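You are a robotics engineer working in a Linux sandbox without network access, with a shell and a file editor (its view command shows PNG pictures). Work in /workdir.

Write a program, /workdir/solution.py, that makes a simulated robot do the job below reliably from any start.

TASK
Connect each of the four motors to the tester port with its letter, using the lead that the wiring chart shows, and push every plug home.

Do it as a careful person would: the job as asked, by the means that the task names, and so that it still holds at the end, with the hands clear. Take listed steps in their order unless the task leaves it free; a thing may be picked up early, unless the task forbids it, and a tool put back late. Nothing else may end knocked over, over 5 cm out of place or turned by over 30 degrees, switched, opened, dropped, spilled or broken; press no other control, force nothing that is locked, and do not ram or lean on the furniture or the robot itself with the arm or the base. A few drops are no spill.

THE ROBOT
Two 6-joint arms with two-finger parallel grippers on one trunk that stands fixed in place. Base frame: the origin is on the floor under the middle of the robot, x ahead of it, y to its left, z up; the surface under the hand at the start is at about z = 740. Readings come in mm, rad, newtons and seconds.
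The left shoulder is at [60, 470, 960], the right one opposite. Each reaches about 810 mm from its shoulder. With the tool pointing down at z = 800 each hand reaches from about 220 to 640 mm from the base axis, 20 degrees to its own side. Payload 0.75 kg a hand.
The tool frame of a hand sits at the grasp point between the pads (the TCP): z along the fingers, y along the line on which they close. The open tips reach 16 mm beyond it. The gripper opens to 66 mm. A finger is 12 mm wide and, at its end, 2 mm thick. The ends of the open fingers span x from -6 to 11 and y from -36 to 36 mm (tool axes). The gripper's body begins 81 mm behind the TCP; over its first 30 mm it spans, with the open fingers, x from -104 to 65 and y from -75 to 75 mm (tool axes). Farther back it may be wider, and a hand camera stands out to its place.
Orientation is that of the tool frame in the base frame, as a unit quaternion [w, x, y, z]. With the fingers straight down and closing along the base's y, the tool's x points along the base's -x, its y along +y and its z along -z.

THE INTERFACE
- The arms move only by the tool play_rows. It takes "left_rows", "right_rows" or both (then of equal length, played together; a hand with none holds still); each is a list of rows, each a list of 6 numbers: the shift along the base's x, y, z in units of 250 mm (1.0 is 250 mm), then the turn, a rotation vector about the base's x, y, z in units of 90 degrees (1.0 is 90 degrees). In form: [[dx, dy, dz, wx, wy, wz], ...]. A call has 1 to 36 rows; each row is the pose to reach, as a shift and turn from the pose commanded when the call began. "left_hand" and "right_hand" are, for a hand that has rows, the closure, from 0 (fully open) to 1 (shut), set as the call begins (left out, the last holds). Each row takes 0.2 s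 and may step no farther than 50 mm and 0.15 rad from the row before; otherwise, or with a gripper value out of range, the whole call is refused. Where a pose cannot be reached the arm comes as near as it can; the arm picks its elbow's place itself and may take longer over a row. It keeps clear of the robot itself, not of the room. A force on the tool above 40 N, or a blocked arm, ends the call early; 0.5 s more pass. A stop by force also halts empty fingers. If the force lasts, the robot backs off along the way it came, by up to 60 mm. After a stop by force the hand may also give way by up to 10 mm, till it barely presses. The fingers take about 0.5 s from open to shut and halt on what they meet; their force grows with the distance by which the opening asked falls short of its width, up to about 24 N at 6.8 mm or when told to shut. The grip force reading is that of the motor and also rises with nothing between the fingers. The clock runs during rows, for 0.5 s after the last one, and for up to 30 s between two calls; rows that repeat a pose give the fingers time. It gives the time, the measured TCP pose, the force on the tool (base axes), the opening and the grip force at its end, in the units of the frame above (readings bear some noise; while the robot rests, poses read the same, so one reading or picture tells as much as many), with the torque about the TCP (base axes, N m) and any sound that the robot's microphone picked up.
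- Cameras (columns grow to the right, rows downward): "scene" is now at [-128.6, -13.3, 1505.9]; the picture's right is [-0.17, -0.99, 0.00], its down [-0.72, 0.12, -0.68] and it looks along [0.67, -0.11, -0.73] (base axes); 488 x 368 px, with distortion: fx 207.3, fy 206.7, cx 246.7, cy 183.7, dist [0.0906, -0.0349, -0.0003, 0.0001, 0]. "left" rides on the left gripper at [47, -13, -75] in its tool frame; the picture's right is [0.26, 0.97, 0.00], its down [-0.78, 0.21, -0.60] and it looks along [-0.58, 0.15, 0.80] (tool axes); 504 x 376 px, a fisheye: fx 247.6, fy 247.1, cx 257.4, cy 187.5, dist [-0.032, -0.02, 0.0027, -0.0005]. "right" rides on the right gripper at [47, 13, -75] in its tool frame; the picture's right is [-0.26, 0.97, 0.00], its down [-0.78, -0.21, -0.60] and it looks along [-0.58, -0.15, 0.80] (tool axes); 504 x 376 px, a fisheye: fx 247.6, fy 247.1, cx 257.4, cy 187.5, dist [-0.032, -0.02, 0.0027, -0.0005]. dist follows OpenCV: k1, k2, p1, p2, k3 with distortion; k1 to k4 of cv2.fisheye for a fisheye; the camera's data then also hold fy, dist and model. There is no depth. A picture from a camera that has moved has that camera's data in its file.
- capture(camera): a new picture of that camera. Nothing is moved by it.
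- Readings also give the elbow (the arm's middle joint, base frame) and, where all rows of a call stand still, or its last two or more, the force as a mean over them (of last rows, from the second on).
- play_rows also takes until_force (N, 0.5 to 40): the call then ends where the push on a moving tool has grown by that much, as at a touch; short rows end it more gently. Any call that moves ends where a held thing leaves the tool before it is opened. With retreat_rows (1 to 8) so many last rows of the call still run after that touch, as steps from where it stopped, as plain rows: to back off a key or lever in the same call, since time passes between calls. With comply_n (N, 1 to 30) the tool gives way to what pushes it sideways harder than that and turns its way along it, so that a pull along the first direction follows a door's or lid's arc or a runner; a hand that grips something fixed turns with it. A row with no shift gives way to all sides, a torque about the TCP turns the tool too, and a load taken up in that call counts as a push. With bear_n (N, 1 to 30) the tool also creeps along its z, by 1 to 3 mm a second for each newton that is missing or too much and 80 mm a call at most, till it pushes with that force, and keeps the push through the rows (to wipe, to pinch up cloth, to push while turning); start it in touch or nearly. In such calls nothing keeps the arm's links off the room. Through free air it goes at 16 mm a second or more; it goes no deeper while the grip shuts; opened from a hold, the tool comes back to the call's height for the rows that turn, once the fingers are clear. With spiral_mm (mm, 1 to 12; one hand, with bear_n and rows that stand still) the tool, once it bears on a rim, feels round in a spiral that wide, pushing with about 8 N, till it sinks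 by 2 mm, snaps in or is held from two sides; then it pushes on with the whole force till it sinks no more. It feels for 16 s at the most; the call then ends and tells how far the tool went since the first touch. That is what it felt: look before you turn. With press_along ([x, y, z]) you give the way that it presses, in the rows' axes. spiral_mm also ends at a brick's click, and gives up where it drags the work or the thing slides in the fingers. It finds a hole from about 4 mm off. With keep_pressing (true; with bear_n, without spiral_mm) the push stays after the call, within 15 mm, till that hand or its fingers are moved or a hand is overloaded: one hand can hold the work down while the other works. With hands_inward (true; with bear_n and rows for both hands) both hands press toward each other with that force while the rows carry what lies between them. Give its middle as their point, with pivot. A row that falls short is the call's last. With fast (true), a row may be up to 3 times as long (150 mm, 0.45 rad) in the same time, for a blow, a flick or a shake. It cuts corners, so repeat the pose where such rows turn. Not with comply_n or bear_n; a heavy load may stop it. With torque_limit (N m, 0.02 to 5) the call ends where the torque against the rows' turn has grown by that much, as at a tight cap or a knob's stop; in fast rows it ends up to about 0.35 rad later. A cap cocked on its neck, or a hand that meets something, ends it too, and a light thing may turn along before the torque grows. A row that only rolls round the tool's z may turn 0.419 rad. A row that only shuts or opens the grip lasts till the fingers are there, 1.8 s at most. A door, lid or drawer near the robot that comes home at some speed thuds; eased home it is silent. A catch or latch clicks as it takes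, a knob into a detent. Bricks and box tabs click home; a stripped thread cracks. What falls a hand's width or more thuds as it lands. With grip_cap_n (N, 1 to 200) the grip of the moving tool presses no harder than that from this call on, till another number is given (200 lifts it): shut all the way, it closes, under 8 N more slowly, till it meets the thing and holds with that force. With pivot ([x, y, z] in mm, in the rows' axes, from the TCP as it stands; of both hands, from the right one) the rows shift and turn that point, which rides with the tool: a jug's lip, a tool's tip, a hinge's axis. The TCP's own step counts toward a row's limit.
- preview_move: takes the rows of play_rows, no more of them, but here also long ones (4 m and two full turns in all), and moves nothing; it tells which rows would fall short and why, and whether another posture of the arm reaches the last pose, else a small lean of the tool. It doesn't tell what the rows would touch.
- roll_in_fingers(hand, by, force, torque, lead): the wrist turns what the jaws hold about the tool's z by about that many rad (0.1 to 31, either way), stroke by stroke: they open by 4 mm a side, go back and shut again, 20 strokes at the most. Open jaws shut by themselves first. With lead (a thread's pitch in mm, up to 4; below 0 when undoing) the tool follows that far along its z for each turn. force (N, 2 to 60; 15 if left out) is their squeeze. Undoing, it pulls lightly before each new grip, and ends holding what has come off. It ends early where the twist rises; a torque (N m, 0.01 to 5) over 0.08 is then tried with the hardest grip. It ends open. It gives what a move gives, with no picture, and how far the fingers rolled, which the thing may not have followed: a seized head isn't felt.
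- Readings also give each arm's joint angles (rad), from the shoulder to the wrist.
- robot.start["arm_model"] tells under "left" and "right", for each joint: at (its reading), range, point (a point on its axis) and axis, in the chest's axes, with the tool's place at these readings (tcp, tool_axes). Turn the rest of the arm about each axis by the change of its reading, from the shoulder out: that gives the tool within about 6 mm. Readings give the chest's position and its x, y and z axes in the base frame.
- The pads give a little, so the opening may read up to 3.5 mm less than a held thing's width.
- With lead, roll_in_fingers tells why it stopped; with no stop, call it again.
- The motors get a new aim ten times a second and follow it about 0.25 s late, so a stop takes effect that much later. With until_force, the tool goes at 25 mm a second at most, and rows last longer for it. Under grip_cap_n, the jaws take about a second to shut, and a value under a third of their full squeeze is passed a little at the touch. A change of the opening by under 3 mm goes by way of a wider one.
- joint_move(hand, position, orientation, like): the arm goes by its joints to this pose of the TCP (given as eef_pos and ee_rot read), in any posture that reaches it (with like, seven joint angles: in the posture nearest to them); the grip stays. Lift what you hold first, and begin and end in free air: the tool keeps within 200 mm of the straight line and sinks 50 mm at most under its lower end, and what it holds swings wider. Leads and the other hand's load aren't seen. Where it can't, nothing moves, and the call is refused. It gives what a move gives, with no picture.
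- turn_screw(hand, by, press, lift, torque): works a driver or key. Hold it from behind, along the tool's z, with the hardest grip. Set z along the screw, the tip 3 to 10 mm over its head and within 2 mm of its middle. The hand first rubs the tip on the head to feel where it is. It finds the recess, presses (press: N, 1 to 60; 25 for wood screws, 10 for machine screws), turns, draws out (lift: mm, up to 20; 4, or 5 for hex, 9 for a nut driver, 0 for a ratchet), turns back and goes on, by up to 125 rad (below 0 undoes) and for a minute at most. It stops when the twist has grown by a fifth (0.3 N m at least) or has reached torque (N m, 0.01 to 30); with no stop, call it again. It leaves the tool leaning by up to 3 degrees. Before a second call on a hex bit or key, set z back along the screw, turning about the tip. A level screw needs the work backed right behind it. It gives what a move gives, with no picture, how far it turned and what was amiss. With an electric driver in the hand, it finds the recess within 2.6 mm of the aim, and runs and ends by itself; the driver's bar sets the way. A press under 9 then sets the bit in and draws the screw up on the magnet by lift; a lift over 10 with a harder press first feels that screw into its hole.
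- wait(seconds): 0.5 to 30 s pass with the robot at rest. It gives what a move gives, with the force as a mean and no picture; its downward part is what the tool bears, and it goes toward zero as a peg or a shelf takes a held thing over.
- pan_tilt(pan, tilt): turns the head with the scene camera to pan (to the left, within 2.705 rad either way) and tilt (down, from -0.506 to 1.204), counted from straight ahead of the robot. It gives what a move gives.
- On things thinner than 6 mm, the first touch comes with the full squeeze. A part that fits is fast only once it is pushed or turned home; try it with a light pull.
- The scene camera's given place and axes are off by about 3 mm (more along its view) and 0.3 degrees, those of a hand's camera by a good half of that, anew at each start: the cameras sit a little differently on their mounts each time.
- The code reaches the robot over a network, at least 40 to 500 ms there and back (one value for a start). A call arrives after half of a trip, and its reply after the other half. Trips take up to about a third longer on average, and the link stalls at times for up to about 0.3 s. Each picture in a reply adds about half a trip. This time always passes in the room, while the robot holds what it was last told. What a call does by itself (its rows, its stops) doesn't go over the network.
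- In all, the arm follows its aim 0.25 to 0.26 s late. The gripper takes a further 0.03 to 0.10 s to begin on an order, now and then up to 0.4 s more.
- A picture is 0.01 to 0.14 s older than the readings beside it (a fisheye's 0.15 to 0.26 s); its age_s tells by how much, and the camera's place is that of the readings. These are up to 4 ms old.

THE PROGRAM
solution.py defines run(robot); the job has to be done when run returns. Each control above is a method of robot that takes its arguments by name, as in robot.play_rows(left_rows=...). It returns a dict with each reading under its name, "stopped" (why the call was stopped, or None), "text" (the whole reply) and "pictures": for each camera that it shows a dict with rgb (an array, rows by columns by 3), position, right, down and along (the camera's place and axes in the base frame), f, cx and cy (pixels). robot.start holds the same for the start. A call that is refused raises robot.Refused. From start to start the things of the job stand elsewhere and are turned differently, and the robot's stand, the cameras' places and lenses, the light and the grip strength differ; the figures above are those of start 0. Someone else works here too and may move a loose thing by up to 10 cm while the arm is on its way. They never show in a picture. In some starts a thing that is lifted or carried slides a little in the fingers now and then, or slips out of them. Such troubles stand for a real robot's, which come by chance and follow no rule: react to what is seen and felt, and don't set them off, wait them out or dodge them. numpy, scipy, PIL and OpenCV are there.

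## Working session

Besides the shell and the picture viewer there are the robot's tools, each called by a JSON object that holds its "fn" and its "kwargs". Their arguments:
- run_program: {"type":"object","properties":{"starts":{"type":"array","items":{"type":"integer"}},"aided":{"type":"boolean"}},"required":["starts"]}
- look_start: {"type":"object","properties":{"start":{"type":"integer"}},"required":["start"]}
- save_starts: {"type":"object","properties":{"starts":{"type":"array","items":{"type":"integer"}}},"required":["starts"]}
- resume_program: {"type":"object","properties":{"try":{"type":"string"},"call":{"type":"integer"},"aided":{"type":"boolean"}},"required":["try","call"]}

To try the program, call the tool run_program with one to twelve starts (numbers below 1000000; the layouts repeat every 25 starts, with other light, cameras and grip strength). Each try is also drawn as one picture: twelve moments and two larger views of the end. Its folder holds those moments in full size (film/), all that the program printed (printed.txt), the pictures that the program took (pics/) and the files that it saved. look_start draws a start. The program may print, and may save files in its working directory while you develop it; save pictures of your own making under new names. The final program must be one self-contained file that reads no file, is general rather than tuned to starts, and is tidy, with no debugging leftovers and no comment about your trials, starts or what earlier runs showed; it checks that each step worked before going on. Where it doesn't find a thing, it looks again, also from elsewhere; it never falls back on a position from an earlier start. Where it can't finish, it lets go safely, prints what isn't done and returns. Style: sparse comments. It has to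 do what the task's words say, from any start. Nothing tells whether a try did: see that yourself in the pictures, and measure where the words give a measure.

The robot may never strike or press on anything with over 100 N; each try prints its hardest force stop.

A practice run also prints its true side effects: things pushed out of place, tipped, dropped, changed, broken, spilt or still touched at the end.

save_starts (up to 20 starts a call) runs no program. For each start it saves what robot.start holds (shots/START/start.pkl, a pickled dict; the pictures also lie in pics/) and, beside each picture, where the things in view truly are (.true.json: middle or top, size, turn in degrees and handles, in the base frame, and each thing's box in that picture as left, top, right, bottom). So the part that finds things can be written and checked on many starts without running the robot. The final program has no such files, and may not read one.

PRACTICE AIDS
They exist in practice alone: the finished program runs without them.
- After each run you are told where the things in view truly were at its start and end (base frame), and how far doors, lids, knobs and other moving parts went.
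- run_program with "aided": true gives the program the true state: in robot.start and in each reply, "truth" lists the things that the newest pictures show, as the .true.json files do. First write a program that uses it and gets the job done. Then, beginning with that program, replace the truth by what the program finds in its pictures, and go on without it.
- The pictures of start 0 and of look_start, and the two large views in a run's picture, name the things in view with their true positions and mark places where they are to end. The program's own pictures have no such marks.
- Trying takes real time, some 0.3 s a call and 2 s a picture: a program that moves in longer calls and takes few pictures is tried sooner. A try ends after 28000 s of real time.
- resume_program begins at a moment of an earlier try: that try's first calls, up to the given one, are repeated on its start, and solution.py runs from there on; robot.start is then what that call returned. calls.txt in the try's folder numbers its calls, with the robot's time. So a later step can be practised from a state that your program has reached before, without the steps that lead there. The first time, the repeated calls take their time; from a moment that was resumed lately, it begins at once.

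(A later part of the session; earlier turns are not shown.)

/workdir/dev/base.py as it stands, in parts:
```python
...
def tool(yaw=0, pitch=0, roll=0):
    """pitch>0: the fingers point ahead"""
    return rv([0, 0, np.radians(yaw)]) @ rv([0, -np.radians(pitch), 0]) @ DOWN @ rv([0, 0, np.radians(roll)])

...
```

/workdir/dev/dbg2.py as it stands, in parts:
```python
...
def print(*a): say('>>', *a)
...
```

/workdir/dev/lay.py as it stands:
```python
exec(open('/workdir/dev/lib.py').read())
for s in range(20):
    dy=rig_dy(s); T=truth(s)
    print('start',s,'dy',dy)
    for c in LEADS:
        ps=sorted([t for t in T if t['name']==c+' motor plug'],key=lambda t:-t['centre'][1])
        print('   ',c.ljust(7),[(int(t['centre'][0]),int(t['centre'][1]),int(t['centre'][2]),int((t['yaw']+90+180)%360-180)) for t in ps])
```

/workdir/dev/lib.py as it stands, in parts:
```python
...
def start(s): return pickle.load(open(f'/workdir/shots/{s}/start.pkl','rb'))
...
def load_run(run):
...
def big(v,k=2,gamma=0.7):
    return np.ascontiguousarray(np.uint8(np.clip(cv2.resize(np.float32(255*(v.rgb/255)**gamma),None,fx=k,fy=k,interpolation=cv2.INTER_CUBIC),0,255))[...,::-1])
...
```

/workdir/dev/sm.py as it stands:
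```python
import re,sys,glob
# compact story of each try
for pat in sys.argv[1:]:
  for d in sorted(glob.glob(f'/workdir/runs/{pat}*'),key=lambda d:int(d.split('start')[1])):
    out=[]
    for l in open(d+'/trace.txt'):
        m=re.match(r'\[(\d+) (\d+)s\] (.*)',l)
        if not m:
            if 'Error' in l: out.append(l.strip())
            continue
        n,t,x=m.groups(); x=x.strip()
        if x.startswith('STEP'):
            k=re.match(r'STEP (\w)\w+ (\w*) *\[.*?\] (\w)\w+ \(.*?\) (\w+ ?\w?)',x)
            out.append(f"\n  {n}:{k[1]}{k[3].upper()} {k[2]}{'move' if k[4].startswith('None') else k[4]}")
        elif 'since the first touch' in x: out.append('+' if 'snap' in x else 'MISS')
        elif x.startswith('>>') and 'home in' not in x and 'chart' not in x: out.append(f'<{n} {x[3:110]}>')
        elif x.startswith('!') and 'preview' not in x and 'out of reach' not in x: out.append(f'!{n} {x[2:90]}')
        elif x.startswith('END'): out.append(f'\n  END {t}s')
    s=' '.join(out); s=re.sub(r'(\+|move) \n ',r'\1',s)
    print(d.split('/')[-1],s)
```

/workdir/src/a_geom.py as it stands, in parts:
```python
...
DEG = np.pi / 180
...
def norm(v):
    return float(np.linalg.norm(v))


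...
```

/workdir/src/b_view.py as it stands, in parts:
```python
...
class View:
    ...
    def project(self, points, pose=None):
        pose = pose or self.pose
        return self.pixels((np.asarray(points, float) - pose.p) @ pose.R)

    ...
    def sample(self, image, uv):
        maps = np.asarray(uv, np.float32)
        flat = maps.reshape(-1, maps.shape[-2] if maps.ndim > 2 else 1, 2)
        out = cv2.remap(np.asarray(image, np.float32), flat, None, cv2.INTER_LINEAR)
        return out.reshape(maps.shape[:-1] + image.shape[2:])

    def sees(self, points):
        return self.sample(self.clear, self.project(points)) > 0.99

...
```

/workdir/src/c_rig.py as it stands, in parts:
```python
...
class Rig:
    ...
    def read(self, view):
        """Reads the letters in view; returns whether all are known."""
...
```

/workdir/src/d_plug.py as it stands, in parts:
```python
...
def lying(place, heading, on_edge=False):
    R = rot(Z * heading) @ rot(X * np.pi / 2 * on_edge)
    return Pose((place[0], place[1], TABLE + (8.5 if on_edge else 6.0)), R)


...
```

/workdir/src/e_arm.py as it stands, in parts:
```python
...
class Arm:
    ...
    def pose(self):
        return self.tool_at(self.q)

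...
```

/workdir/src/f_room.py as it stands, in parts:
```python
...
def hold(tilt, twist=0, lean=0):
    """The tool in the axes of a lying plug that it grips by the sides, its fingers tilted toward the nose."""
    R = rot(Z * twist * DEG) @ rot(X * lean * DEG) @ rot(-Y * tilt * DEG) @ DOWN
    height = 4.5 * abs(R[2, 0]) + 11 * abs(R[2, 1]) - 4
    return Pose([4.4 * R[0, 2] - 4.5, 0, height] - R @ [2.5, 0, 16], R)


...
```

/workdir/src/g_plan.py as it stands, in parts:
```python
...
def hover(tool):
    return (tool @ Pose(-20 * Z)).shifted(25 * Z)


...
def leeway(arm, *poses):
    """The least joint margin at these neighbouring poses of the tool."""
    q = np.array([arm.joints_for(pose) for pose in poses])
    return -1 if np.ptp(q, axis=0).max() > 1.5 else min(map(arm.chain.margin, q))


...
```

```bash
cd /workdir; python3 dev/sm.py 024 023; python3 dev/lay.py
```

```text
024_start0 
  26:yR motor E MISS MISS MISS + 91:gR CABLEmove 105:gL motor Y + 133:rL motor X + 156:bR motor Z MISS MISS + 203:rL port X + 238:yR port E <240 yellow lead: another lead lies against its plug> 
  246:gL port Y + 276:yL move !288 play_rows ['heard: pop'] !289 play_rows ['heard: pop'] 
  297:yL move <299 yellow lead: another lead lies against its plug> 
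  305:yL move <307 yellow lead: another lead lies against its plug> 
  313:yR CABLEmove 335:yR move <339 yellow lead: another lead lies against its plug> 
  345:yR move <347 yellow lead: another lead lies against its plug> 
  353:bL move 370:yR CABLEmove !377 play_rows ['stopped in row 1 (right hand): the force on the tool passed its limit at 40  <377 yellow lead: the fingers closed to 19.8 mm> 
  384:bR move <386 blue lead: another lead lies against its plug> 
  392:yR CABLEmove 406:yR CABLEmove 420:yR move 436:yR port E <439 yellow lead: another lead lies against its plug> 
  446:yR move <449 yellow lead: another lead lies against its plug> 
  456:yR move !461 play_rows ['stopped in row 1 (right hand): the force on the tool passed its limit at 40  
  471:yR CABLEmove 485:yR port E <487 yellow lead: another lead lies against its plug> 
  493:yR move 507:yR port E <509 yellow lead: another lead lies against its plug> 
  515:yR move 529:yR port E + 560:bR move <565 blue lead: the fingers closed to 19.5 mm> 
  571:bR move <576 blue lead: the fingers closed to 19.5 mm> 
  582:bR CABLEmove <584 blue lead: it is no longer where it was seen> 
  590:bR move <595 blue lead: the fingers closed to 19.5 mm> 
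  601:bR move <606 blue lead: the fingers closed to 19.5 mm> 
  612:bR move <631 blue lead: the fingers closed to 19.5 mm> 
  638:bR move <644 blue lead: the fingers closed to 19.5 mm> 
  651:bR move <659 blue lead: it cannot be taken as it lies> 
  665:bR move 679:bR move <684 blue lead: the fingers closed to 18.9 mm> 
  690:bR move <695 blue lead: the fingers closed to 18.9 mm> 
  701:bR move <706 blue lead: the fingers closed to 18.9 mm> 
  712:bR move <717 blue lead: the fingers closed to 18.9 mm> 
  723:bR move <730 blue lead: the fingers closed to 18.9 mm> 
  736:bR move <741 blue lead: the fingers closed to 18.9 mm> 
  747:bR CABLEmove !754 play_rows ['heard: pop, pop'] 
  END 1589s
024_start1 
  26:gL move <29 green lead: it cannot be taken as it lies> 
  36:gR move 50:gL move <53 green lead: it cannot be taken as it lies> 
  60:yR move <63 yellow lead: it cannot be taken as it lies> 
  70:bL move <73 blue lead: another lead lies against its plug> 
  80:gL move <83 green lead: it cannot be taken as it lies> 
  90:yR move 105:bR motor Z + 136:bL move <139 blue lead: another lead lies against its plug> 
  146:yR motor E + 179:bL move 197:gL move !208 play_rows ['stopped in row 4 (left hand): the force on the tool passed its limit at 44 N <208 green lead: stopped in row 4 (left hand): the force on the tool passed its limit at 44 N (the readings are > 
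  216:rL motor X + 247:yL port E + 279:bL port Z <289 blue lead: the fingers closed to 11.0 mm> 
  295:rL port X <297 red lead: it cannot be taken as it lies> 
  303:gL CABLEmove !313 play_rows ['heard: pop'] 
  321:gL CABLEmove 335:rL move <340 red lead: the fingers closed to 11.0 mm> 
  346:gL motor Y + 371:rL move <373 red lead: it cannot be taken as it lies> 
  379:rL move <381 red lead: it cannot be taken as it lies> 
  387:rL CABLEmove 401:rL port X <408 red lead: the fingers closed to 8.7 mm> 
  415:rL move <420 red lead: the fingers closed to 11.0 mm> 
  426:rL CABLEmove 440:rL port X <445 red lead: another lead lies against its plug> 
  452:rL move <458 red lead: the fingers closed to 11.0 mm> 
  465:rL CABLEmove 484:bR move <486 blue lead: it cannot be taken as it lies> 
  492:bR move <494 blue lead: it cannot be taken as it lies> 
  500:rL CABLEmove 522:bL move <529 blue lead: the fingers closed to 11.0 mm> 
  535:gL port Y <537 green lead: another lead lies against its plug> 
  543:rL CABLEmove 560:rL CABLEmove 577:rL move 593:rL port X <606 red lead: the plug has shifted too far in the fingers> 
  615:rL CABLEmove 629:rL port X MISS <653 red lead: the plug has shifted too far in the fingers> 
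  662:rL move 680:rL move 694:rL move 708:rL port X <710 red lead: another lead lies against its plug> 
  716:rL move END 1700s
024_start3 
  28:gL move <34 green lead: the fingers closed to 0.0 mm> 
  41:rR move 57:rL motor X <60 red lead: it cannot be taken as it lies> 
  67:gR move 81:gL move <83 green lead: it cannot be taken as it lies> 
  89:gL move <91 green lead: it cannot be taken as it lies> 
  97:yR motor E + 134:rL move <136 red lead: it cannot be taken as it lies> 
  154:gL move 170:gL motor Y + 212:yR port E + 247:rL move <249 red lead: another lead lies against its plug> 
  267:bR CABLEmove 285:bR motor Z + 308:bR port Z + 336:rL CABLEmove 351:rL motor X <353 red lead: another lead lies against its plug> 
  359:rL move 373:rL motor X <375 red lead: another lead lies against its plug> 
  381:rL move 403:rL motor X <409 red lead: it cannot be taken as it lies> 
  415:rL move 429:rL motor X + 460:rL port X + 487:gL port Y <495 green lead: the plug has shifted too far in the fingers> 
  504:gL port Y <511 green lead: the fingers closed to 10.9 mm> 
  517:gR move <522 green lead: the fingers closed to 10.9 mm> 
  528:gR CABLEmove <530 green lead: it is no longer where it was seen> 
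  536:gR move <543 green lead: the fingers closed to 10.9 mm> 
  549:gR move <556 green lead: the fingers closed to 10.9 mm> 
  562:gL CABLEmove 579:gL port Y <584 green lead: the fingers closed to 10.9 mm> 
  590:gL move <601 green lead: the fingers closed to 10.9 mm> 
  607:gL move <612 green lead: the fingers closed to 10.9 mm> 
  618:gL move <623 green lead: the fingers closed to 10.9 mm> 
  629:gL move <634 green lead: the fingers closed to 10.9 mm> 
  640:gL move <647 green lead: the fingers closed to 10.9 mm> 
  653:gL move <658 green lead: the fingers closed to 10.9 mm> 
  664:gL move <673 green lead: the fingers closed to 10.9 mm> 
  679:gL CABLEmove 699:gL port Y <704 green lead: the fingers closed to 19.0 mm> 
  710:gL move <715 green lead: the fingers closed to 10.9 mm> 
  721:gL CABLEmove 737:gL port Y <743 green lead: the fingers closed to 18.7 mm> 
  750:gL move <757 green lead: the fingers closed to 18.7 mm> 
  END 1596s
024_start4 
  26:gR move 44:yL move <47 yellow lead: another lead lies against its plug> 
  54:yR motor E + 85:yL move 100:rL motor X + 127:gL motor Y + 152:yL move <155 yellow lead: another lead lies against its plug> 
  168:yL move <170 yellow lead: another lead lies against its plug> 
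  189:yL CABLEmove !201 play_rows ['heard: pop'] 
  221:yL CABLEmove 250:bR CABLEmove 266:bR motor Z MISS MISS MISS MISS <334 blue lead: the plug did not go into motor Z> 
  343:bR motor Z + 367:rR move 383:yL move 397:rL port X + 421:gR move <423 green lead: it cannot be taken as it lies> 
  429:gR move <431 green lead: it cannot be taken as it lies> 
  437:gR move <439 green lead: it cannot be taken as it lies> 
  445:yR port E <454 yellow lead: the fingers closed to 19.4 mm> 
  460:yL move <466 yellow lead: the fingers closed to 19.4 mm> 
  473:bR port Z <475 blue lead: another lead lies against its plug> 
  481:yR CABLEmove 495:yR port E <500 yellow lead: the fingers closed to 19.4 mm> 
  506:yR move <515 yellow lead: the fingers closed to 19.0 mm> 
  521:bR port Z + 553:gL CABLEmove 567:gL move <569 green lead: another lead lies against its plug> 
  575:gL move <577 green lead: another lead lies against its plug> 
  583:gL move 599:gL port Y + 630:yR CABLEmove 644:yR port E + END 1368s
024_start5 
  26:gL move 43:gL motor Y + 73:yR motor E MISS + 108:rL motor X + 139:bR motor Z MISS + 178:yR port E <180 yellow lead: another lead lies against its plug> 
  186:rL port X + 214:yL move 232:gL port Y + 265:yL move 281:yL move 295:yL move 309:yR move 323:yR move 339:yR move 355:yR move 369:yR move 383:yR move 397:yR move 411:yR move 425:yR move 449:yR move 463:yR port E + 490:bL move 504:bR port Z + END 1254s
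024_start6 
  28:gL move <34 green lead: the fingers closed to 0.0 mm> 
  41:rR move 57:yL move <62 yellow lead: the fingers closed to 0.0 mm> 
  68:yR move 84:yL move 100:rL move <103 red lead: another lead lies against its plug> 
  110:gR move 130:rL move 146:rL motor X + 177:gR move <179 green lead: it is no longer where it was seen> 
  185:bR motor Z + 210:yR move 224:yL move <227 yellow lead: another lead lies against its plug> 
  234:yL move <237 yellow lead: another lead lies against its plug> 
  244:yR motor E MISS + 279:gR move <281 green lead: another lead lies against its plug> 
  287:gR move <289 green lead: it is no longer where it was seen> 
  295:rL port X + 325:yL CABLEmove 343:yR move <346 yellow lead: it is no longer where it was seen> 
  353:gR move <355 green lead: it is no longer where it was seen> 
  361:gL motor Y <366 green lead: another lead lies against its plug> 
  373:yR move <376 yellow lead: it is no longer where it was seen> 
  383:yR move <386 yellow lead: it is no longer where it was seen> 
  393:gR move <395 green lead: it is no longer where it was seen> 
  401:yR move <404 yellow lead: it is no longer where it was seen> 
  411:yR move <414 yellow lead: it is no longer where it was seen> 
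  421:gL motor Y <426 green lead: another lead lies against its plug> 
  433:bL move <436 blue lead: it cannot be taken as it lies> 
  443:gR move <445 green lead: it cannot be taken as it lies> 
  451:gL motor Y <456 green lead: another lead lies against its plug> 
  463:yR move <466 yellow lead: it is no longer where it was seen> 
  473:gR move <475 green lead: it is no longer where it was seen> 
  481:bL move <486 blue lead: it cannot be taken as it lies> 
  493:gL motor Y <503 green lead: the fingers closed to 19.2 mm> !506 play_rows ['heard: pop'] 
  510:yL CABLEmove 525:yR CABLEmove 541:yR move 557:yR port E + 585:bR CABLEmove 601:gR move 617:gR move 631:gL motor Y + 658:bR port Z + 688:gR port Y + END 1820s
024_start7 
  26:gL move 41:gL motor Y <44 green lead: another lead lies against its plug> 
  51:rL motor X + 80:bR motor Z MISS + 121:gL move 141:gR move 159:yR motor E + 190:gR move <193 green lead: another lead lies against its plug> 
  200:gL motor Y <202 green lead: it cannot be taken as it lies> 
  208:yR port E <210 yellow lead: another lead lies against its plug> 
  216:rR port X <219 red lead: another lead lies against its plug> 
  226:gL move <228 green lead: it cannot be taken as it lies> 
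  234:gR move 250:yL move <253 yellow lead: another lead lies against its plug> 
  260:gL move <262 green lead: it cannot be taken as it lies> 
  268:yL CABLEmove !280 play_rows ['stopped in row 1 (left hand): the force on the tool passed its limit at 40 N <280 yellow lead: the fingers closed to 10.0 mm> 
  288:yL CABLEmove 303:yL move <305 yellow lead: another lead lies against its plug> 
  311:bL move <314 blue lead: another lead lies against its plug> 
  321:gR port Y + 354:gR move <356 green lead: another lead lies against its plug> 
  362:yR port E <364 yellow lead: another lead lies against its plug> 
  370:gR move <372 green lead: another lead lies against its plug> 
  378:yL move <381 yellow lead: another lead lies against its plug> 
  388:rR move 404:rL port X <406 red lead: another lead lies against its plug> 
  412:rR move <415 red lead: another lead lies against its plug> 
  422:yL CABLEmove 438:yR move 452:yR port E + 481:rR port X <484 red lead: another lead lies against its plug> 
  491:bR move 507:gR move <509 green lead: it is no longer where it was seen> 
  515:gR move <517 green lead: it is no longer where it was seen> 
  523:bR port Z + 548:rR move 563:gR move <568 green lead: the fingers closed to 10.7 mm> 
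  574:rR port X <584 red lead: the plug has shifted too far in the fingers> 
  593:gR move <595 green lead: another lead lies against its plug> 
  601:rR port X <612 red lead: the plug has shifted too far in the fingers> 
  621:gR move <626 green lead: the fingers closed to 10.7 mm> 
  632:rR move 647:rL move 666:gL motor Y <669 green lead: another lead lies against its plug> 
  676:gL move <682 green lead: the fingers closed to 18.1 mm> 
  END 1613s
024_start8 
  26:gL move 42:yL CABLEmove 58:gL motor Y + 88:gR move <90 green lead: it is no longer where it was seen> 
  96:bR motor Z MISS <119 blue lead: the plug has shifted too far in the fingers> 
  127:bR motor Z + 151:rL motor X + 180:yL move 194:yR motor E + 226:yL move 242:yR port E + 268:bL move 282:bL port Z + 315:rR move 329:rR move 343:rL move 361:rL port X + 391:gL port Y MISS + END 921s
023_start2 
  26:gL motor Y + 69:gL move 87:yR motor E + 147:bR motor Z + 207:rL motor X + 261:yL port E + 316:bL port Z MISS + 412:rR move 430:rR move 449:rL move 467:rL port X + 522:gL port Y + END 982s
023_start12 
  26:gL motor Y + 84:yR motor E + 135:rL motor X + 195:bR motor Z MISS + 294:yR port E !301 play_rows ['heard: pop'] + 352:bR port Z + 406:rR port X + 459:gL move 476:gR move 490:gR port Y + END 805s
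start 0 dy 0.0
    red     [(376, 224, 746, 85), (342, -158, 746, -95)]
    yellow  [(368, 58, 746, 98), (420, -322, 746, -82)]
    green   [(499, 138, 746, 76), (382, -226, 746, -114)]
    blue    [(258, 201, 746, 95), (292, -182, 746, -85)]
start 1 dy 100.0
    red     [(349, 322, 746, 88), (337, -62, 746, -92)]
    yellow  [(391, 239, 746, 93), (472, -132, 746, -86)]
    green   [(469, 297, 746, 96), (484, -86, 746, -88)]
    blue    [(458, 232, 746, 75), (357, -138, 746, -106)]
start 2 dy 50
    red     [(280, 240, 746, 102), (358, -136, 746, -78)]
    yellow  [(383, 111, 746, 98), (439, -269, 746, -82)]
    green   [(452, 172, 746, 90), (449, -212, 746, -90)]
    blue    [(242, 273, 746, 96), (282, -109, 746, -84)]
start 3 dy 0.0
    red     [(448, 145, 746, 94), (464, -238, 746, -92)]
    yellow  [(303, 180, 746, 103), (390, -194, 746, -77)]
    green   [(488, 217, 746, 86), (429, -161, 746, -96)]
    blue    [(297, 56, 746, 88), (246, -324, 746, -101)]
start 4 dy 0.0
    red     [(349, 224, 746, 90), (349, -160, 746, -90)]
    yellow  [(418, 80, 746, 76), (360, -299, 746, -96)]
    green   [(368, 151, 746, 94), (425, -228, 746, -84)]
    blue    [(364, 43, 746, 71), (239, -320, 746, -109)]
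start 5 dy 0
    red     [(326, 207, 746, 95), (348, -176, 746, -88)]
    yellow  [(388, 118, 746, 85), (354, -264, 746, -96)]
    green   [(479, 105, 746, 81), (418, -274, 746, -99)]
    blue    [(259, 190, 746, 90), (262, -194, 746, -90)]
start 6 dy 0.0
    red     [(470, 81, 746, 91), (472, -303, 746, -89)]
    yellow  [(458, 136, 746, 84), (441, -247, 746, -93)]
    green   [(496, 165, 746, 88), (484, -218, 746, -94)]
    blue    [(313, 139, 746, 92), (323, -245, 746, -88)]
start 7 dy -50.0
    red     [(362, 193, 746, 91), (370, -191, 746, -89)]
    yellow  [(408, 82, 746, 89), (400, -302, 746, -91)]
    green   [(443, 163, 746, 100), (507, -216, 746, -80)]
    blue    [(308, 194, 746, 89), (301, -190, 746, -91)]
start 8 dy 50.0
    red     [(296, 271, 746, 99), (354, -108, 746, -81)]
    yellow  [(409, 168, 746, 105), (506, -203, 746, -72)]
    green   [(452, 249, 746, 96), (492, -133, 746, -81)]
    blue    [(244, 126, 746, 101), (318, -250, 746, -79)]
start 9 dy -100.0
    red     [(321, 205, 746, 104), (484, -139, 750, -55)]
    yellow  [(487, 23, 746, 88), (474, -361, 746, -91)]
    green   [(435, 96, 746, 97), (513, -277, 746, -66)]
    blue    [(275, 11, 746, 96), (314, -371, 746, -84)]
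start 10 dy 0.0
    red     [(340, 85, 746, 92), (356, -299, 746, -88)]
    yellow  [(393, 82, 746, 107), (509, -284, 746, -72)]
    green   [(508, 239, 746, 86), (490, -144, 746, -89)]
    blue    [(297, 183, 746, 89), (287, -201, 746, -91)]
start 11 dy 100.0
    red     [(338, 191, 746, 56), (283, -164, 746, -67)]
    yellow  [(473, 242, 746, 88), (436, -139, 746, -95)]
    green   [(401, 301, 746, 96), (487, -72, 746, -81)]
    blue    [(282, 227, 746, 91), (352, -149, 746, -80)]
start 12 dy -50
    red     [(316, 98, 746, 89), (308, -285, 746, -91)]
    yellow  [(377, 89, 746, 89), (417, -289, 746, -91)]
    green   [(425, 139, 746, 105), (337, -220, 746, -118)]
    blue    [(270, 184, 746, 95), (261, -196, 746, -104)]
start 13 dy -100.0
    red     [(259, 29, 746, 84), (336, -340, 746, -80)]
    yellow  [(422, 21, 746, 79), (384, -361, 746, -95)]
    green   [(357, 103, 746, 87), (470, -256, 746, -67)]
    blue    [(306, -7, 746, 87), (270, -388, 746, -97)]
start 14 dy -50.0
    red     [(464, 103, 746, 88), (461, -280, 746, -90)]
    yellow  [(376, 31, 746, 96), (414, -351, 746, -84)]
    green   [(507, 188, 746, 84), (439, -188, 746, -109)]
    blue    [(319, 109, 746, 94), (343, -274, 746, -86)]
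start 15 dy 0
    red     [(460, 128, 746, 87), (459, -253, 746, -94)]
    yellow  [(500, 118, 746, 80), (407, -253, 746, -97)]
    green   [(407, 232, 746, 92), (417, -152, 749, -90)]
    blue    [(265, 60, 746, 96), (306, -322, 746, -84)]
start 16 dy 50.0
    red     [(340, 218, 746, 80), (274, -160, 746, -100)]
    yellow  [(468, 189, 746, 73), (358, -179, 746, -107)]
    green   [(489, 291, 746, 88), (475, -93, 746, -92)]
    blue    [(279, 241, 746, 82), (225, -139, 746, -98)]
start 17 dy 0.0
    red     [(341, 202, 746, 100), (223, -131, 746, -137)]
    yellow  [(383, 101, 746, 100), (459, -274, 746, -84)]
    green   [(476, 132, 746, 83), (401, -244, 746, -104)]
    blue    [(262, 54, 746, 104), (310, -324, 746, -89)]
start 18 dy 50.0
    red     [(372, 167, 746, 94), (437, -211, 746, -76)]
    yellow  [(322, 247, 746, 102), (398, -129, 746, -78)]
    green   [(483, 189, 746, 88), (473, -195, 746, -92)]
    blue    [(307, 153, 746, 96), (346, -229, 746, -84)]
start 19 dy 0.0
    red     [(380, 234, 746, 82), (329, -147, 746, -98)]
    yellow  [(468, 65, 746, 78), (442, -317, 746, -92)]
    green   [(429, 181, 746, 93), (492, -196, 746, -83)]
    blue    [(305, 176, 746, 89), (296, -208, 746, -91)]
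```

```bash
cd /workdir; ls runs/024_start8 runs/024_start8/film; ls shots/0 shots/0/pics; cat shots/0/pics/000_scene.true.json | head -c 2500
```

```text
runs/024_start8:
calls.txt
film
film.png
log.pkl
pics
printed.txt
solution.py
state.pkl
trace.txt
views.pkl

runs/024_start8/film:
00_0s.png
01_17s.png
02_69s.png
03_96s.png
04_143s.png
05_191s.png
06_272s.png
07_349s.png
08_451s.png
09_569s.png
10_749s.png
11_921s.png
shots/0:
pics
start.pkl

shots/0/pics:
000_left.json
000_left.png
000_left.true.json
000_right.json
000_right.png
000_right.true.json
000_scene.json
000_scene.png
000_scene.true.json
{"time_s": 0.0, "things": [{"name": "blue motor lead", "centre": [275.0, 10.0, 743.0], "corners": [[260.0, 179.0, 746.0], [290.0, -160.0, 746.0], [290.0, -160.0, 746.0], [260.0, 179.0, 746.0]], "top_z": 746.0, "box": [180, 231, 265, 252]}, {"name": "blue motor plug", "centre": [258.0, 201.0, 746.0], "size": [17.0, 12.0, 32.0], "yaw": 5.0, "tilt": 90, "foot_top_z": [740.0, 752.0], "box": [170, 250, 180, 257]}, {"name": "blue motor plug", "centre": [292.0, -182.0, 746.0], "size": [17.0, 12.0, 32.0], "yaw": -175.0, "tilt": 90, "foot_top_z": [740.0, 752.0], "box": [265, 228, 274, 234]}, {"name": "red motor lead", "centre": [359.0, 33.0, 743.0], "corners": [[344.0, -136.0, 746.0], [344.0, -136.0, 746.0], [374.0, 202.0, 746.0], [374.0, 202.0, 746.0]], "top_z": 746.0, "box": [176, 221, 256, 227]}, {"name": "red motor plug", "centre": [376.0, 224.0, 746.0], "size": [17.0, 12.0, 32.0], "yaw": -5.0, "tilt": 90, "foot_top_z": [740.0, 752.0], "box": [166, 224, 176, 230]}, {"name": "red motor plug", "centre": [342.0, -158.0, 746.0], "size": [17.0, 12.0, 32.0], "yaw": 175.0, "tilt": 90, "foot_top_z": [740.0, 752.0], "box": [256, 218, 266, 224]}, {"name": "yellow motor lead", "centre": [394.0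, -132.0, 743.0], "corners": [[371.0, 36.0, 746.0], [417.0, -300.0, 746.0], [417.0, -300.0, 746.0], [371.0, 36.0, 746.0]], "top_z": 746.0, "box": [217, 203, 289, 222]}, {"name": "yellow motor plug", "centre": [368.0, 58.0, 746.0], "size": [17.0, 12.0, 32.0], "yaw": 8.0, "tilt": 90, "foot_top_z": [740.0, 752.0], "box": [207, 220, 217, 226]}, {"name": "yellow motor plug", "centre": [420.0, -322.0, 746.0], "size": [17.0, 12.0, 32.0], "yaw": -172.0, "tilt": 90, "foot_top_z": [740.0, 752.0], "box": [289, 199, 297, 205]}, {"name": "green motor lead", "centre": [447.0, -46.0, 744.0], "corners": [[390.0, -206.0, 747.0], [390.0, -206.0, 747.0], [494.0, 117.0, 746.0], [494.0, 117.0, 746.0]], "top_z": 748.0, "box": [198, 201, 270, 211]}, {"name": "green motor plug", "centre": [499.0, 138.0, 746.0], "size": [17.0, 12.0, 32.0], "yaw": -14.0, "tilt": 90, "foot_top_z": [740.0, 752.0], "box": [189, 199, 198, 203]}, {"name": "green motor plug", "centre": [382.0, -226.0, 746.0], "size": [17.0, 12.0, 32.0], "yaw": 156.0, "tilt": 88, "foot_top_z": [740.0, 753.0], "box": [270, 208, 279, 214]}, {"name": "control board", "centre": [455.0, -435.0, 750.0], "size": [150.0, 110.0, 19.0], "yaw": -93.0, "tilt": 0, "foot_top_z": [740.0, 759.0], "box": [295, 184, 333, 204]}, {"name": "fan bridge", "centre": [305.0
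```

View /workdir/runs/024_start8/film.png

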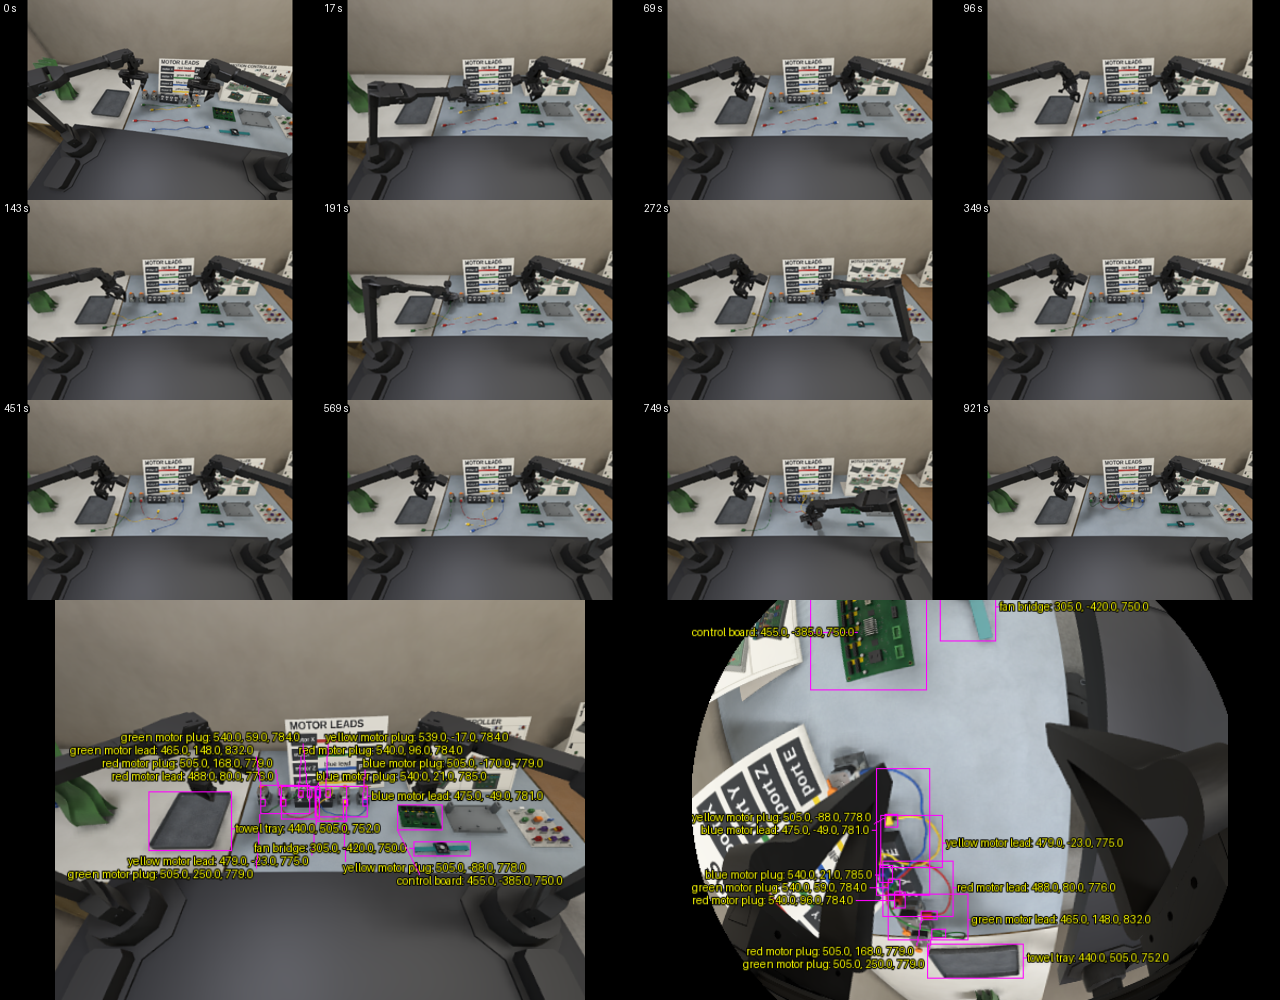

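```bash
cd /workdir; cat runs/024_start8/printed.txt | head -30; ls runs/024_start8/pics | head -30; cat dev/mont.py; cat dev/t14.py
```

```text
000_left.json
000_left.png
000_right.json
000_right.png
000_scene.json
000_scene.png
008_scene.json
008_scene.png
011_left.json
011_left.png
013_left.json
013_left.png
015_left.json
015_left.png
019_right.json
019_right.png
022_right.json
022_right.png
024_right.json
024_right.png
028_left.json
028_left.png
031_left.json
031_left.png
032_right.json
032_right.png
038_left.json
038_left.png
052_left.json
052_left.png
import sys, cv2, numpy as np
def mont(files, out, cols=3, sc=1.0, flip=True, labels=None):
    ims=[]
    for i,f in enumerate(files):
        im = cv2.imread(f) if isinstance(f,str) else np.ascontiguousarray(f[...,::-1])
        if flip and (not isinstance(f,str) or 'scene' not in f): im=np.ascontiguousarray(im[::-1,::-1])
        if ims or sc!=1:
            sz = (ims[0].shape[1],ims[0].shape[0]) if ims else (int(im.shape[1]*sc),int(im.shape[0]*sc))
            im=cv2.resize(im,sz,interpolation=cv2.INTER_CUBIC)
        lab = labels[i] if labels else (f.split('/')[-1][:-4] if isinstance(f,str) else str(i))
        cv2.putText(im,lab,(4,16),0,0.5,(0,255,255),1)
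        ims.append(im)
    while len(ims)%cols: ims.append(np.zeros_like(ims[0]))
    cv2.imwrite(out,np.vstack([np.hstack(ims[i:i+cols]) for i in range(0,len(ims),cols)]))
if __name__=='__main__':
    mont(sys.argv[4:],sys.argv[1],int(sys.argv[2]),float(sys.argv[3]))
exec(open('/workdir/dev/lib.py').read())
WIRING=dict(red='X',green='Y',blue='Z',yellow='E')
for s in range(20):
    S=start(s); dy=rig_dy(s); rig=std_rig(dy)
    class Rb: start=S
    arms=[Arm(Rb,'left'),Arm(Rb,'right')]; room=Room(rig); P=Planner(arms,room,WIRING)
    b=Bench.__new__(Bench); b.room=room; b.grid=np.zeros((2,2,3)); b.cables={c:np.zeros((2,2),bool) for c in LEADS}
    b.plugs=[]
    for t in truth(s):
        if t['name'].endswith('motor plug'):
            p=Plug(t['name'].split()[0],lying(t['centre'],(t['yaw']+90)*DEG)@Pose(2.3*X),0.9)
            if all(norm(p.pose.p-o.pose.p)>5 for o in b.plugs): b.plugs.append(p)
    out=[]; t0=time.time()
    for k in range(20):
        st=next(P.steps(b),None)
        if st is None: break
        b.plugs=[p for p in b.plugs if p.pose is not st.place]
        if st.site: room.seated[st.site]=st.colour; out.append(f"{st.colour[0]}{st.grasp.arm.side[0].upper()}{st.grasp.tilt}>{st.site.kind[0]}")
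        else:
            b.plugs.append(Plug(st.colour,st.spot,0.9)); out.append(f"{st.colour[0]}{st.grasp.arm.side[0].upper()}{st.grasp[1:]}>{st.spot.p[:2].astype(int).tolist()}{int(heading(st.spot)/DEG)}")
        a=P.rig.site('motor',WIRING[st.colour])
        if st.site:
            for i,o in enumerate(b.plugs):
                if o.colour==st.colour:
                    an=rig.mouth(st.site).p-30*X; d=o.pose.p-an; d[2]=0
                    if norm(d)>360: b.plugs[i]=Plug(o.colour,lying(an+unit(d)*360,np.arctan2(d[1],d[0])),0.9)
    print(s,dy,len(room.seated),round(time.time()-t0,1),' '.join(out))
    for p in b.plugs: print('    left',p.colour,p.pose.p,heading(p.pose)/DEG,[(x,[(a.side,t) for a,t in P.inserters(x)]) for x in P.open_sites(p.colour)])
```

```bash
cd /workdir; which gcc cc g++ clang; pip list 2>/dev/null | head -40; cat > dev/t23.py <<'E'
exec(open('/workdir/dev/lib.py').read())
S=start(0)
class Rb: start=S
arms=[Arm(Rb,'left'),Arm(Rb,'right')]
L=arms[0]; print(L.chain.limits/DEG, arms[1].chain.limits/DEG); print(L.chain.points, L.chain.axes, L.chain.home, L.chain.wrist)
def rng(ok,hs):
    out=[];st=None
    for h,o in zip(list(hs)+[None],list(ok)+[False]):
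        if o and st is None: st=h
        if not o and st is not None: out.append(f'{st}..{last}'); st=None
        last=h
    return ','.join(out) or '-'
hs=range(-180,180,5)
for tilt,tw in((0,0),(14,0),(28,0),(36,0),(41,0),(-14,180),(-36,180)):
    print('tilt',tilt,tw)
    for x in (260,360,460):
        row=[]
        for y in (300,200,100,0,-100,-200):
            g=hold(tilt,tw)
            row.append(rng([leeway(L,hover(lying((x,y),h*DEG)@g),lying((x,y),h*DEG)@g)>0.07 for h in hs],hs).ljust(21))
        print('  ',x,' '.join(row))
E
python3 dev/t23.py
```

```text
[[-175.  175.]
 [-104.   70.]
 [   2.  178.]
 [-175.  175.]
 [-105.  126.]
 [-175.  175.]] [[-175.  175.]
 [-104.   70.]
 [   2.  178.]
 [-175.  175.]
 [-105.  126.]
 [-175.  175.]]
[[  60.1  470.   912. ]
 [  60.1  470.   960.1]
 [ 154.7  346.3 1223.3]
 [ 276.1  187.9 1210.4]
 [ 336.7  108.6 1203.9]
 [ 335.7  110.1 1099.1]] [[ 0.    0.   -1.  ]
 [ 0.79  0.61  0.  ]
 [ 0.79  0.61  0.  ]
 [-0.61  0.79  0.06]
 [ 0.79  0.61  0.  ]
 [ 0.01 -0.01  1.  ]] [ 0.92  0.34  1.3  -0.    1.52  0.91] [  -0.06   -0.01 -199.73]
tilt 0 0
   260 -180..130,150..175    -180..115,140..175    -180..105,130..175    -180..100,125..175    -                     -                    
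   360 -180..140,160..175    -180..125,150..175    -180..120,140..175    -180..110,135..175    -                     -                    
   460 -180..145,170..175    -180..135,160..175    -180..125,150..175    -                     -                     -                    
tilt 14 0
   260 -180..-80,0..120,155..175 -180..-70,-40..110,140..175 -180..105,135..175    -180..100,125..175    -140..0               -                    
   360 -180..-35,-20..135,165..175 -180..125,155..175    -180..115,145..175    -180..65              -                     -                    
   460 -180..145,170..175    -180..130,160..175    -180..100,175..175    -105..5               -                     -                    
tilt 28 0
   260 -180..-65,-20..115,165..175 -180..-75,-30..110,145..175 -180..-85,-40..105,135..175 -180..-80,-55..65,165..175 -140..0               -                    
   360 -180..-50,-10..130,170..175 -180..-65,-20..120,155..175 -180..-70,-30..115,145..175 -155..40              -110..-15             -                    
   460 -180..-45,0..140,170..175 -180..-50,-15..130,160..175 -150..60              -115..15              -                     -                    
tilt 36 0
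   260 -180..-85,5..115,165..175 -180..-70,-35..105,145..175 -180..-75,-45..100,135..175 -180..-85,-50..45     -140..-80,-60..0      -85..-60             
   360 -180..-45,-15..130,170..175 -180..-55,-30..120,155..175 -180..-70,-35..85,170..175 -150..-75,-40..35     -115..-10             -                    
   460 -180..-40,-5..140,170..175 -165..-50,-15..100    -140..-60,-25..55     -115..15              -70..-40              -                    
tilt 41 0
   260 -180..-95,15..115,165..175 -180..-85,-25..105,145..175 -180..-75,-50..105,135..175 -175..-80,-50..40     -140..-85,-55..0      -95..-50             
   360 -180..-55,-5..130,170..175 -180..-55,-30..120,155..175 -175..-60,-40..75     -145..-75,-40..30     -115..-75,-50..-10    -                    
   460 -180..-35,-15..140,170..175 -155..-45,-25..90     -135..-60,-25..50     -115..-65,-35..15     -80..-30              -                    
tilt -14 180
   260 -180..-80,0..175      -180..-75,-35..175    -180..-70,-55..175    -180..-75,-60..175    -140..-80,-60..0      -                    
   360 -180..-45,-15..175    -180..-50,-35..175    -180..-60,-45..175    -175..-65,-50..60     -75..-70,-50..-50     -                    
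   460 -180..-30,-15..175    -180..-40,-25..175    -175..-50,-35..90     -105..-60,-40..5      -                     -                    
tilt -36 180
   260 -180..-50,-35..175    -180..-60,-45..175    -180..-75,-50..175    -180..-85,-50..45     -140..-80,-60..0      -90..-80,-65..-55    
   360 -180..-35,-25..175    -180..-50,-35..175    -180..-70,-35..80,175..175 -145..-75,-40..30     -115..-70,-55..-10    -                    
   460 -180..-40,-10..175    -165..-50,-15..95     -140..-60,-25..55     -115..-55,-45..15     -75..-60,-50..-35     -                    which: no gcc in (/usr/local/sbin:/usr/local/bin:/usr/sbin:/usr/bin:/sbin:/bin)
which: no cc in (/usr/local/sbin:/usr/local/bin:/usr/sbin:/usr/bin:/sbin:/bin)
which: no g++ in (/usr/local/sbin:/usr/local/bin:/usr/sbin:/usr/bin:/sbin:/bin)
which: no clang in (/usr/local/sbin:/usr/local/bin:/usr/sbin:/usr/bin:/sbin:/bin)
```

```bash
cd /workdir; cat > dev/t24.py <<'E'
# montage of survey/any views by call number:  t24.py run out scale cols calls...
exec(open('/workdir/dev/lib.py').read())
run,out,k,cols=sys.argv[1],sys.argv[2],float(sys.argv[3]),int(sys.argv[4])
LOG,views,S,rig=load_run(run)
ims=[]
for n in sys.argv[5:]:
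    n=int(n); n=min(views,key=lambda m:abs(m-n)); v=views[n]
    im=big(v,k); im=np.ascontiguousarray(im[::-1,::-1]); cv2.putText(im,f'{n} {v.side}',(4,18),0,0.6,(0,255,255),1); ims.append(im)
while len(ims)%cols: ims.append(np.zeros_like(ims[0]))
cv2.imwrite(out,np.vstack([np.hstack(ims[i:i+cols]) for i in range(0,len(ims),cols)]))
E
cat > dev/t25.py <<'E'
# top-down maps of all surveys:  t25.py run out [first last]
exec(open('/workdir/dev/lib.py').read())
run,out=sys.argv[1:3]; a,b=(map(int,sys.argv[3:5]) if len(sys.argv)>3 else (0,9999))
LOG,views,S,rig=load_run(run)
ys,xs=np.meshgrid(np.arange(400,-400,-1.6),np.arange(600,170,-1.6)); grid=np.dstack([xs,ys,np.full(xs.shape,744)])
ims=[]
for n in sorted(views):
    if n-1 in views and views[n].side!=views[n-1].side and a<=n<=b and views[n].tool.p[2]>940:
        acc=0;w=0
        for v in (views[n-1],views[n]):
            ww=v.sees(grid)*1.0/(np.linalg.norm(grid-v.pose.p,axis=2)/300)**12+1e-9
            acc=acc+v.sample(np.float32(v.rgb/v.white),v.project(grid))*ww[...,None]; w=w+ww
        im=np.ascontiguousarray(np.uint8(np.clip((acc/w[...,None]).clip(0)**0.8*190,0,255))[...,::-1]); cv2.putText(im,str(n),(4,18),0,0.6,(0,255,255),2); ims.append(im)
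while len(ims)%3: ims.append(np.zeros_like(ims[0]))
cv2.imwrite(out,np.vstack([np.hstack(ims[i:i+3]) for i in range(0,len(ims),3)]))
E
python3 dev/t25.py 024_start8 /tmp/a.png 0 400
```

```text
(no output)
```

View /tmp/a.png

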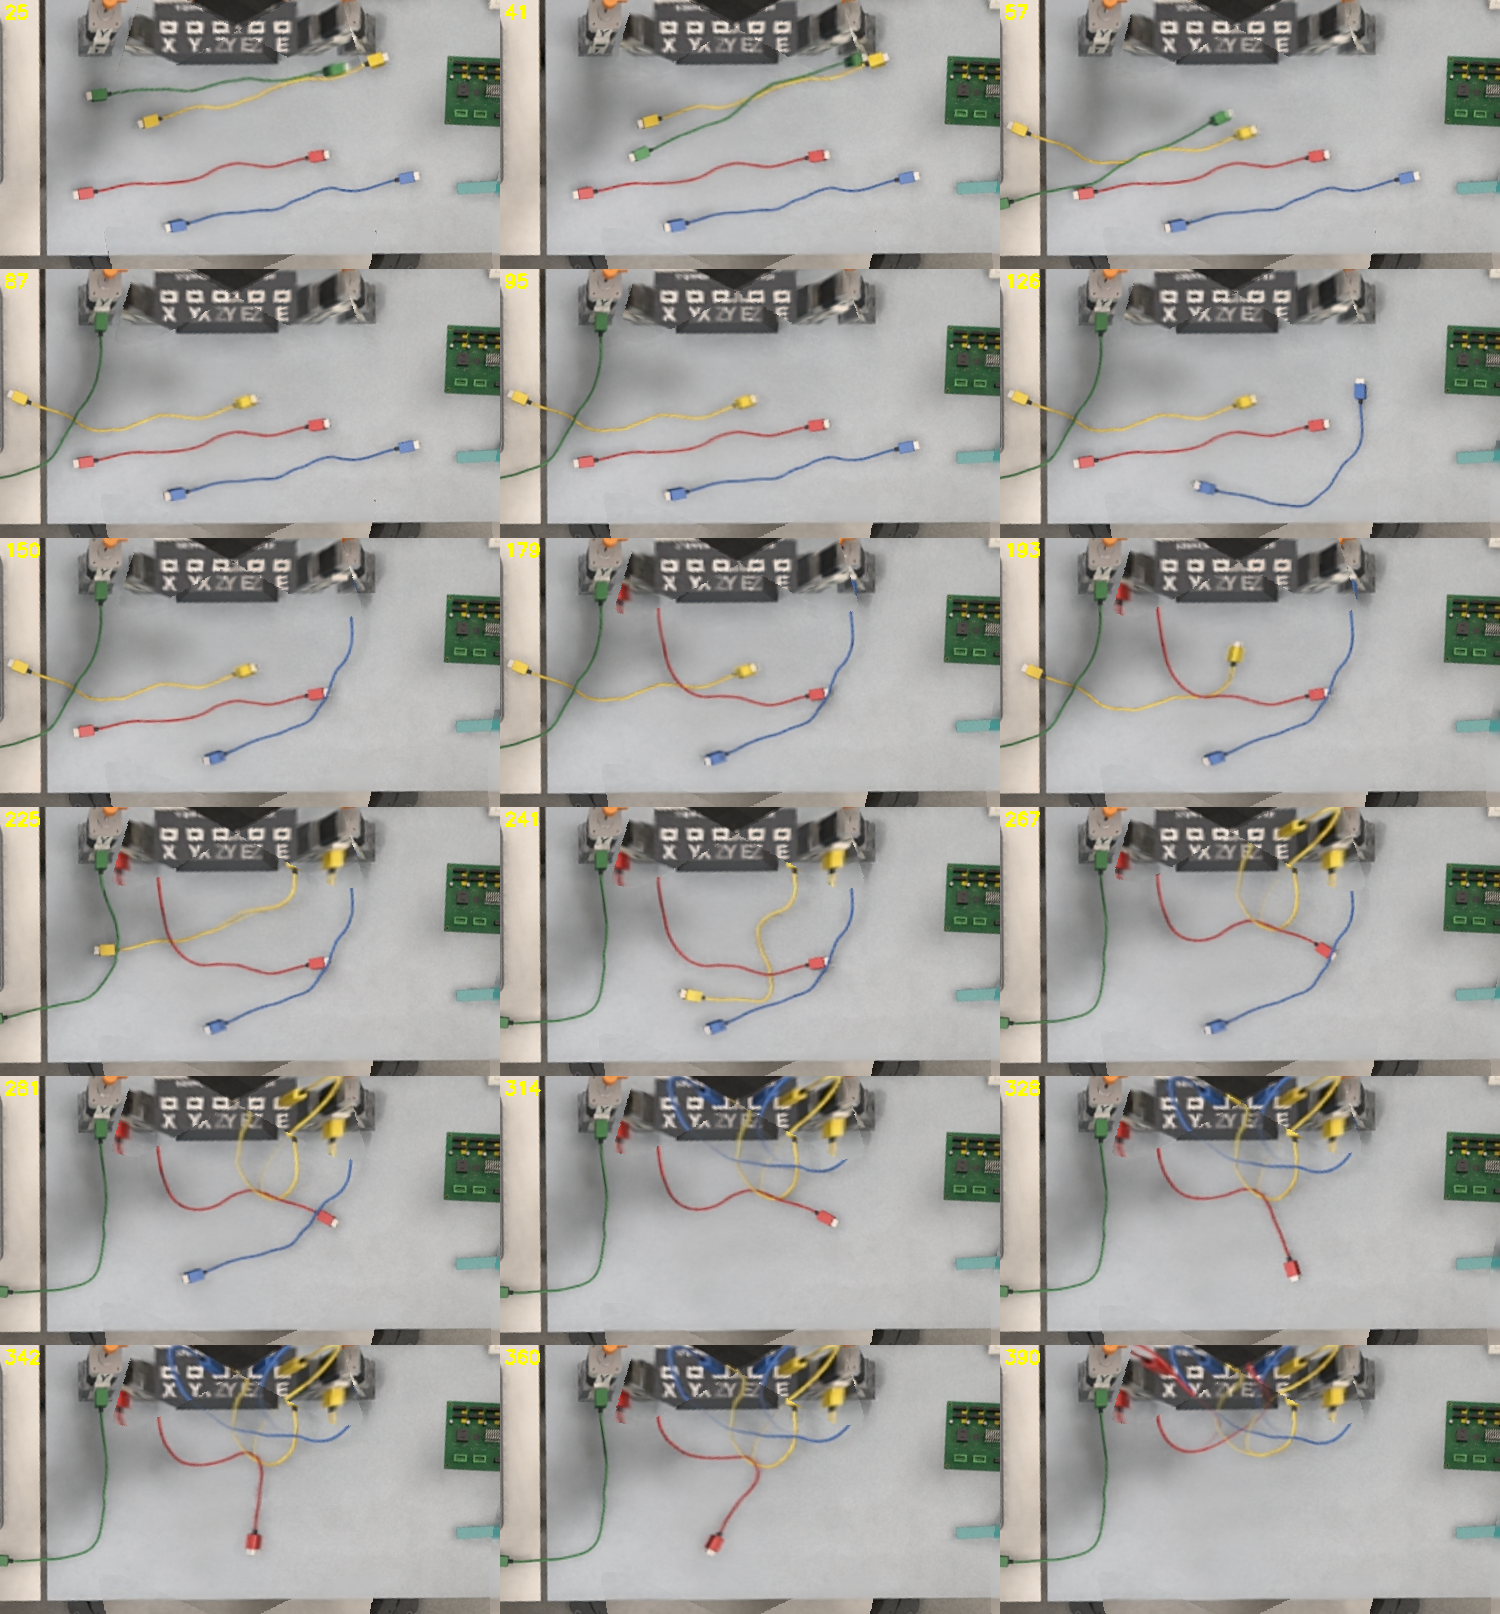

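```bash
cd /workdir; python3 dev/t25.py 024_start6 /tmp/a.png 0 345;  python3 dev/t25.py 024_start3 /tmp/b.png 0 345
```

```text
(no output)
```

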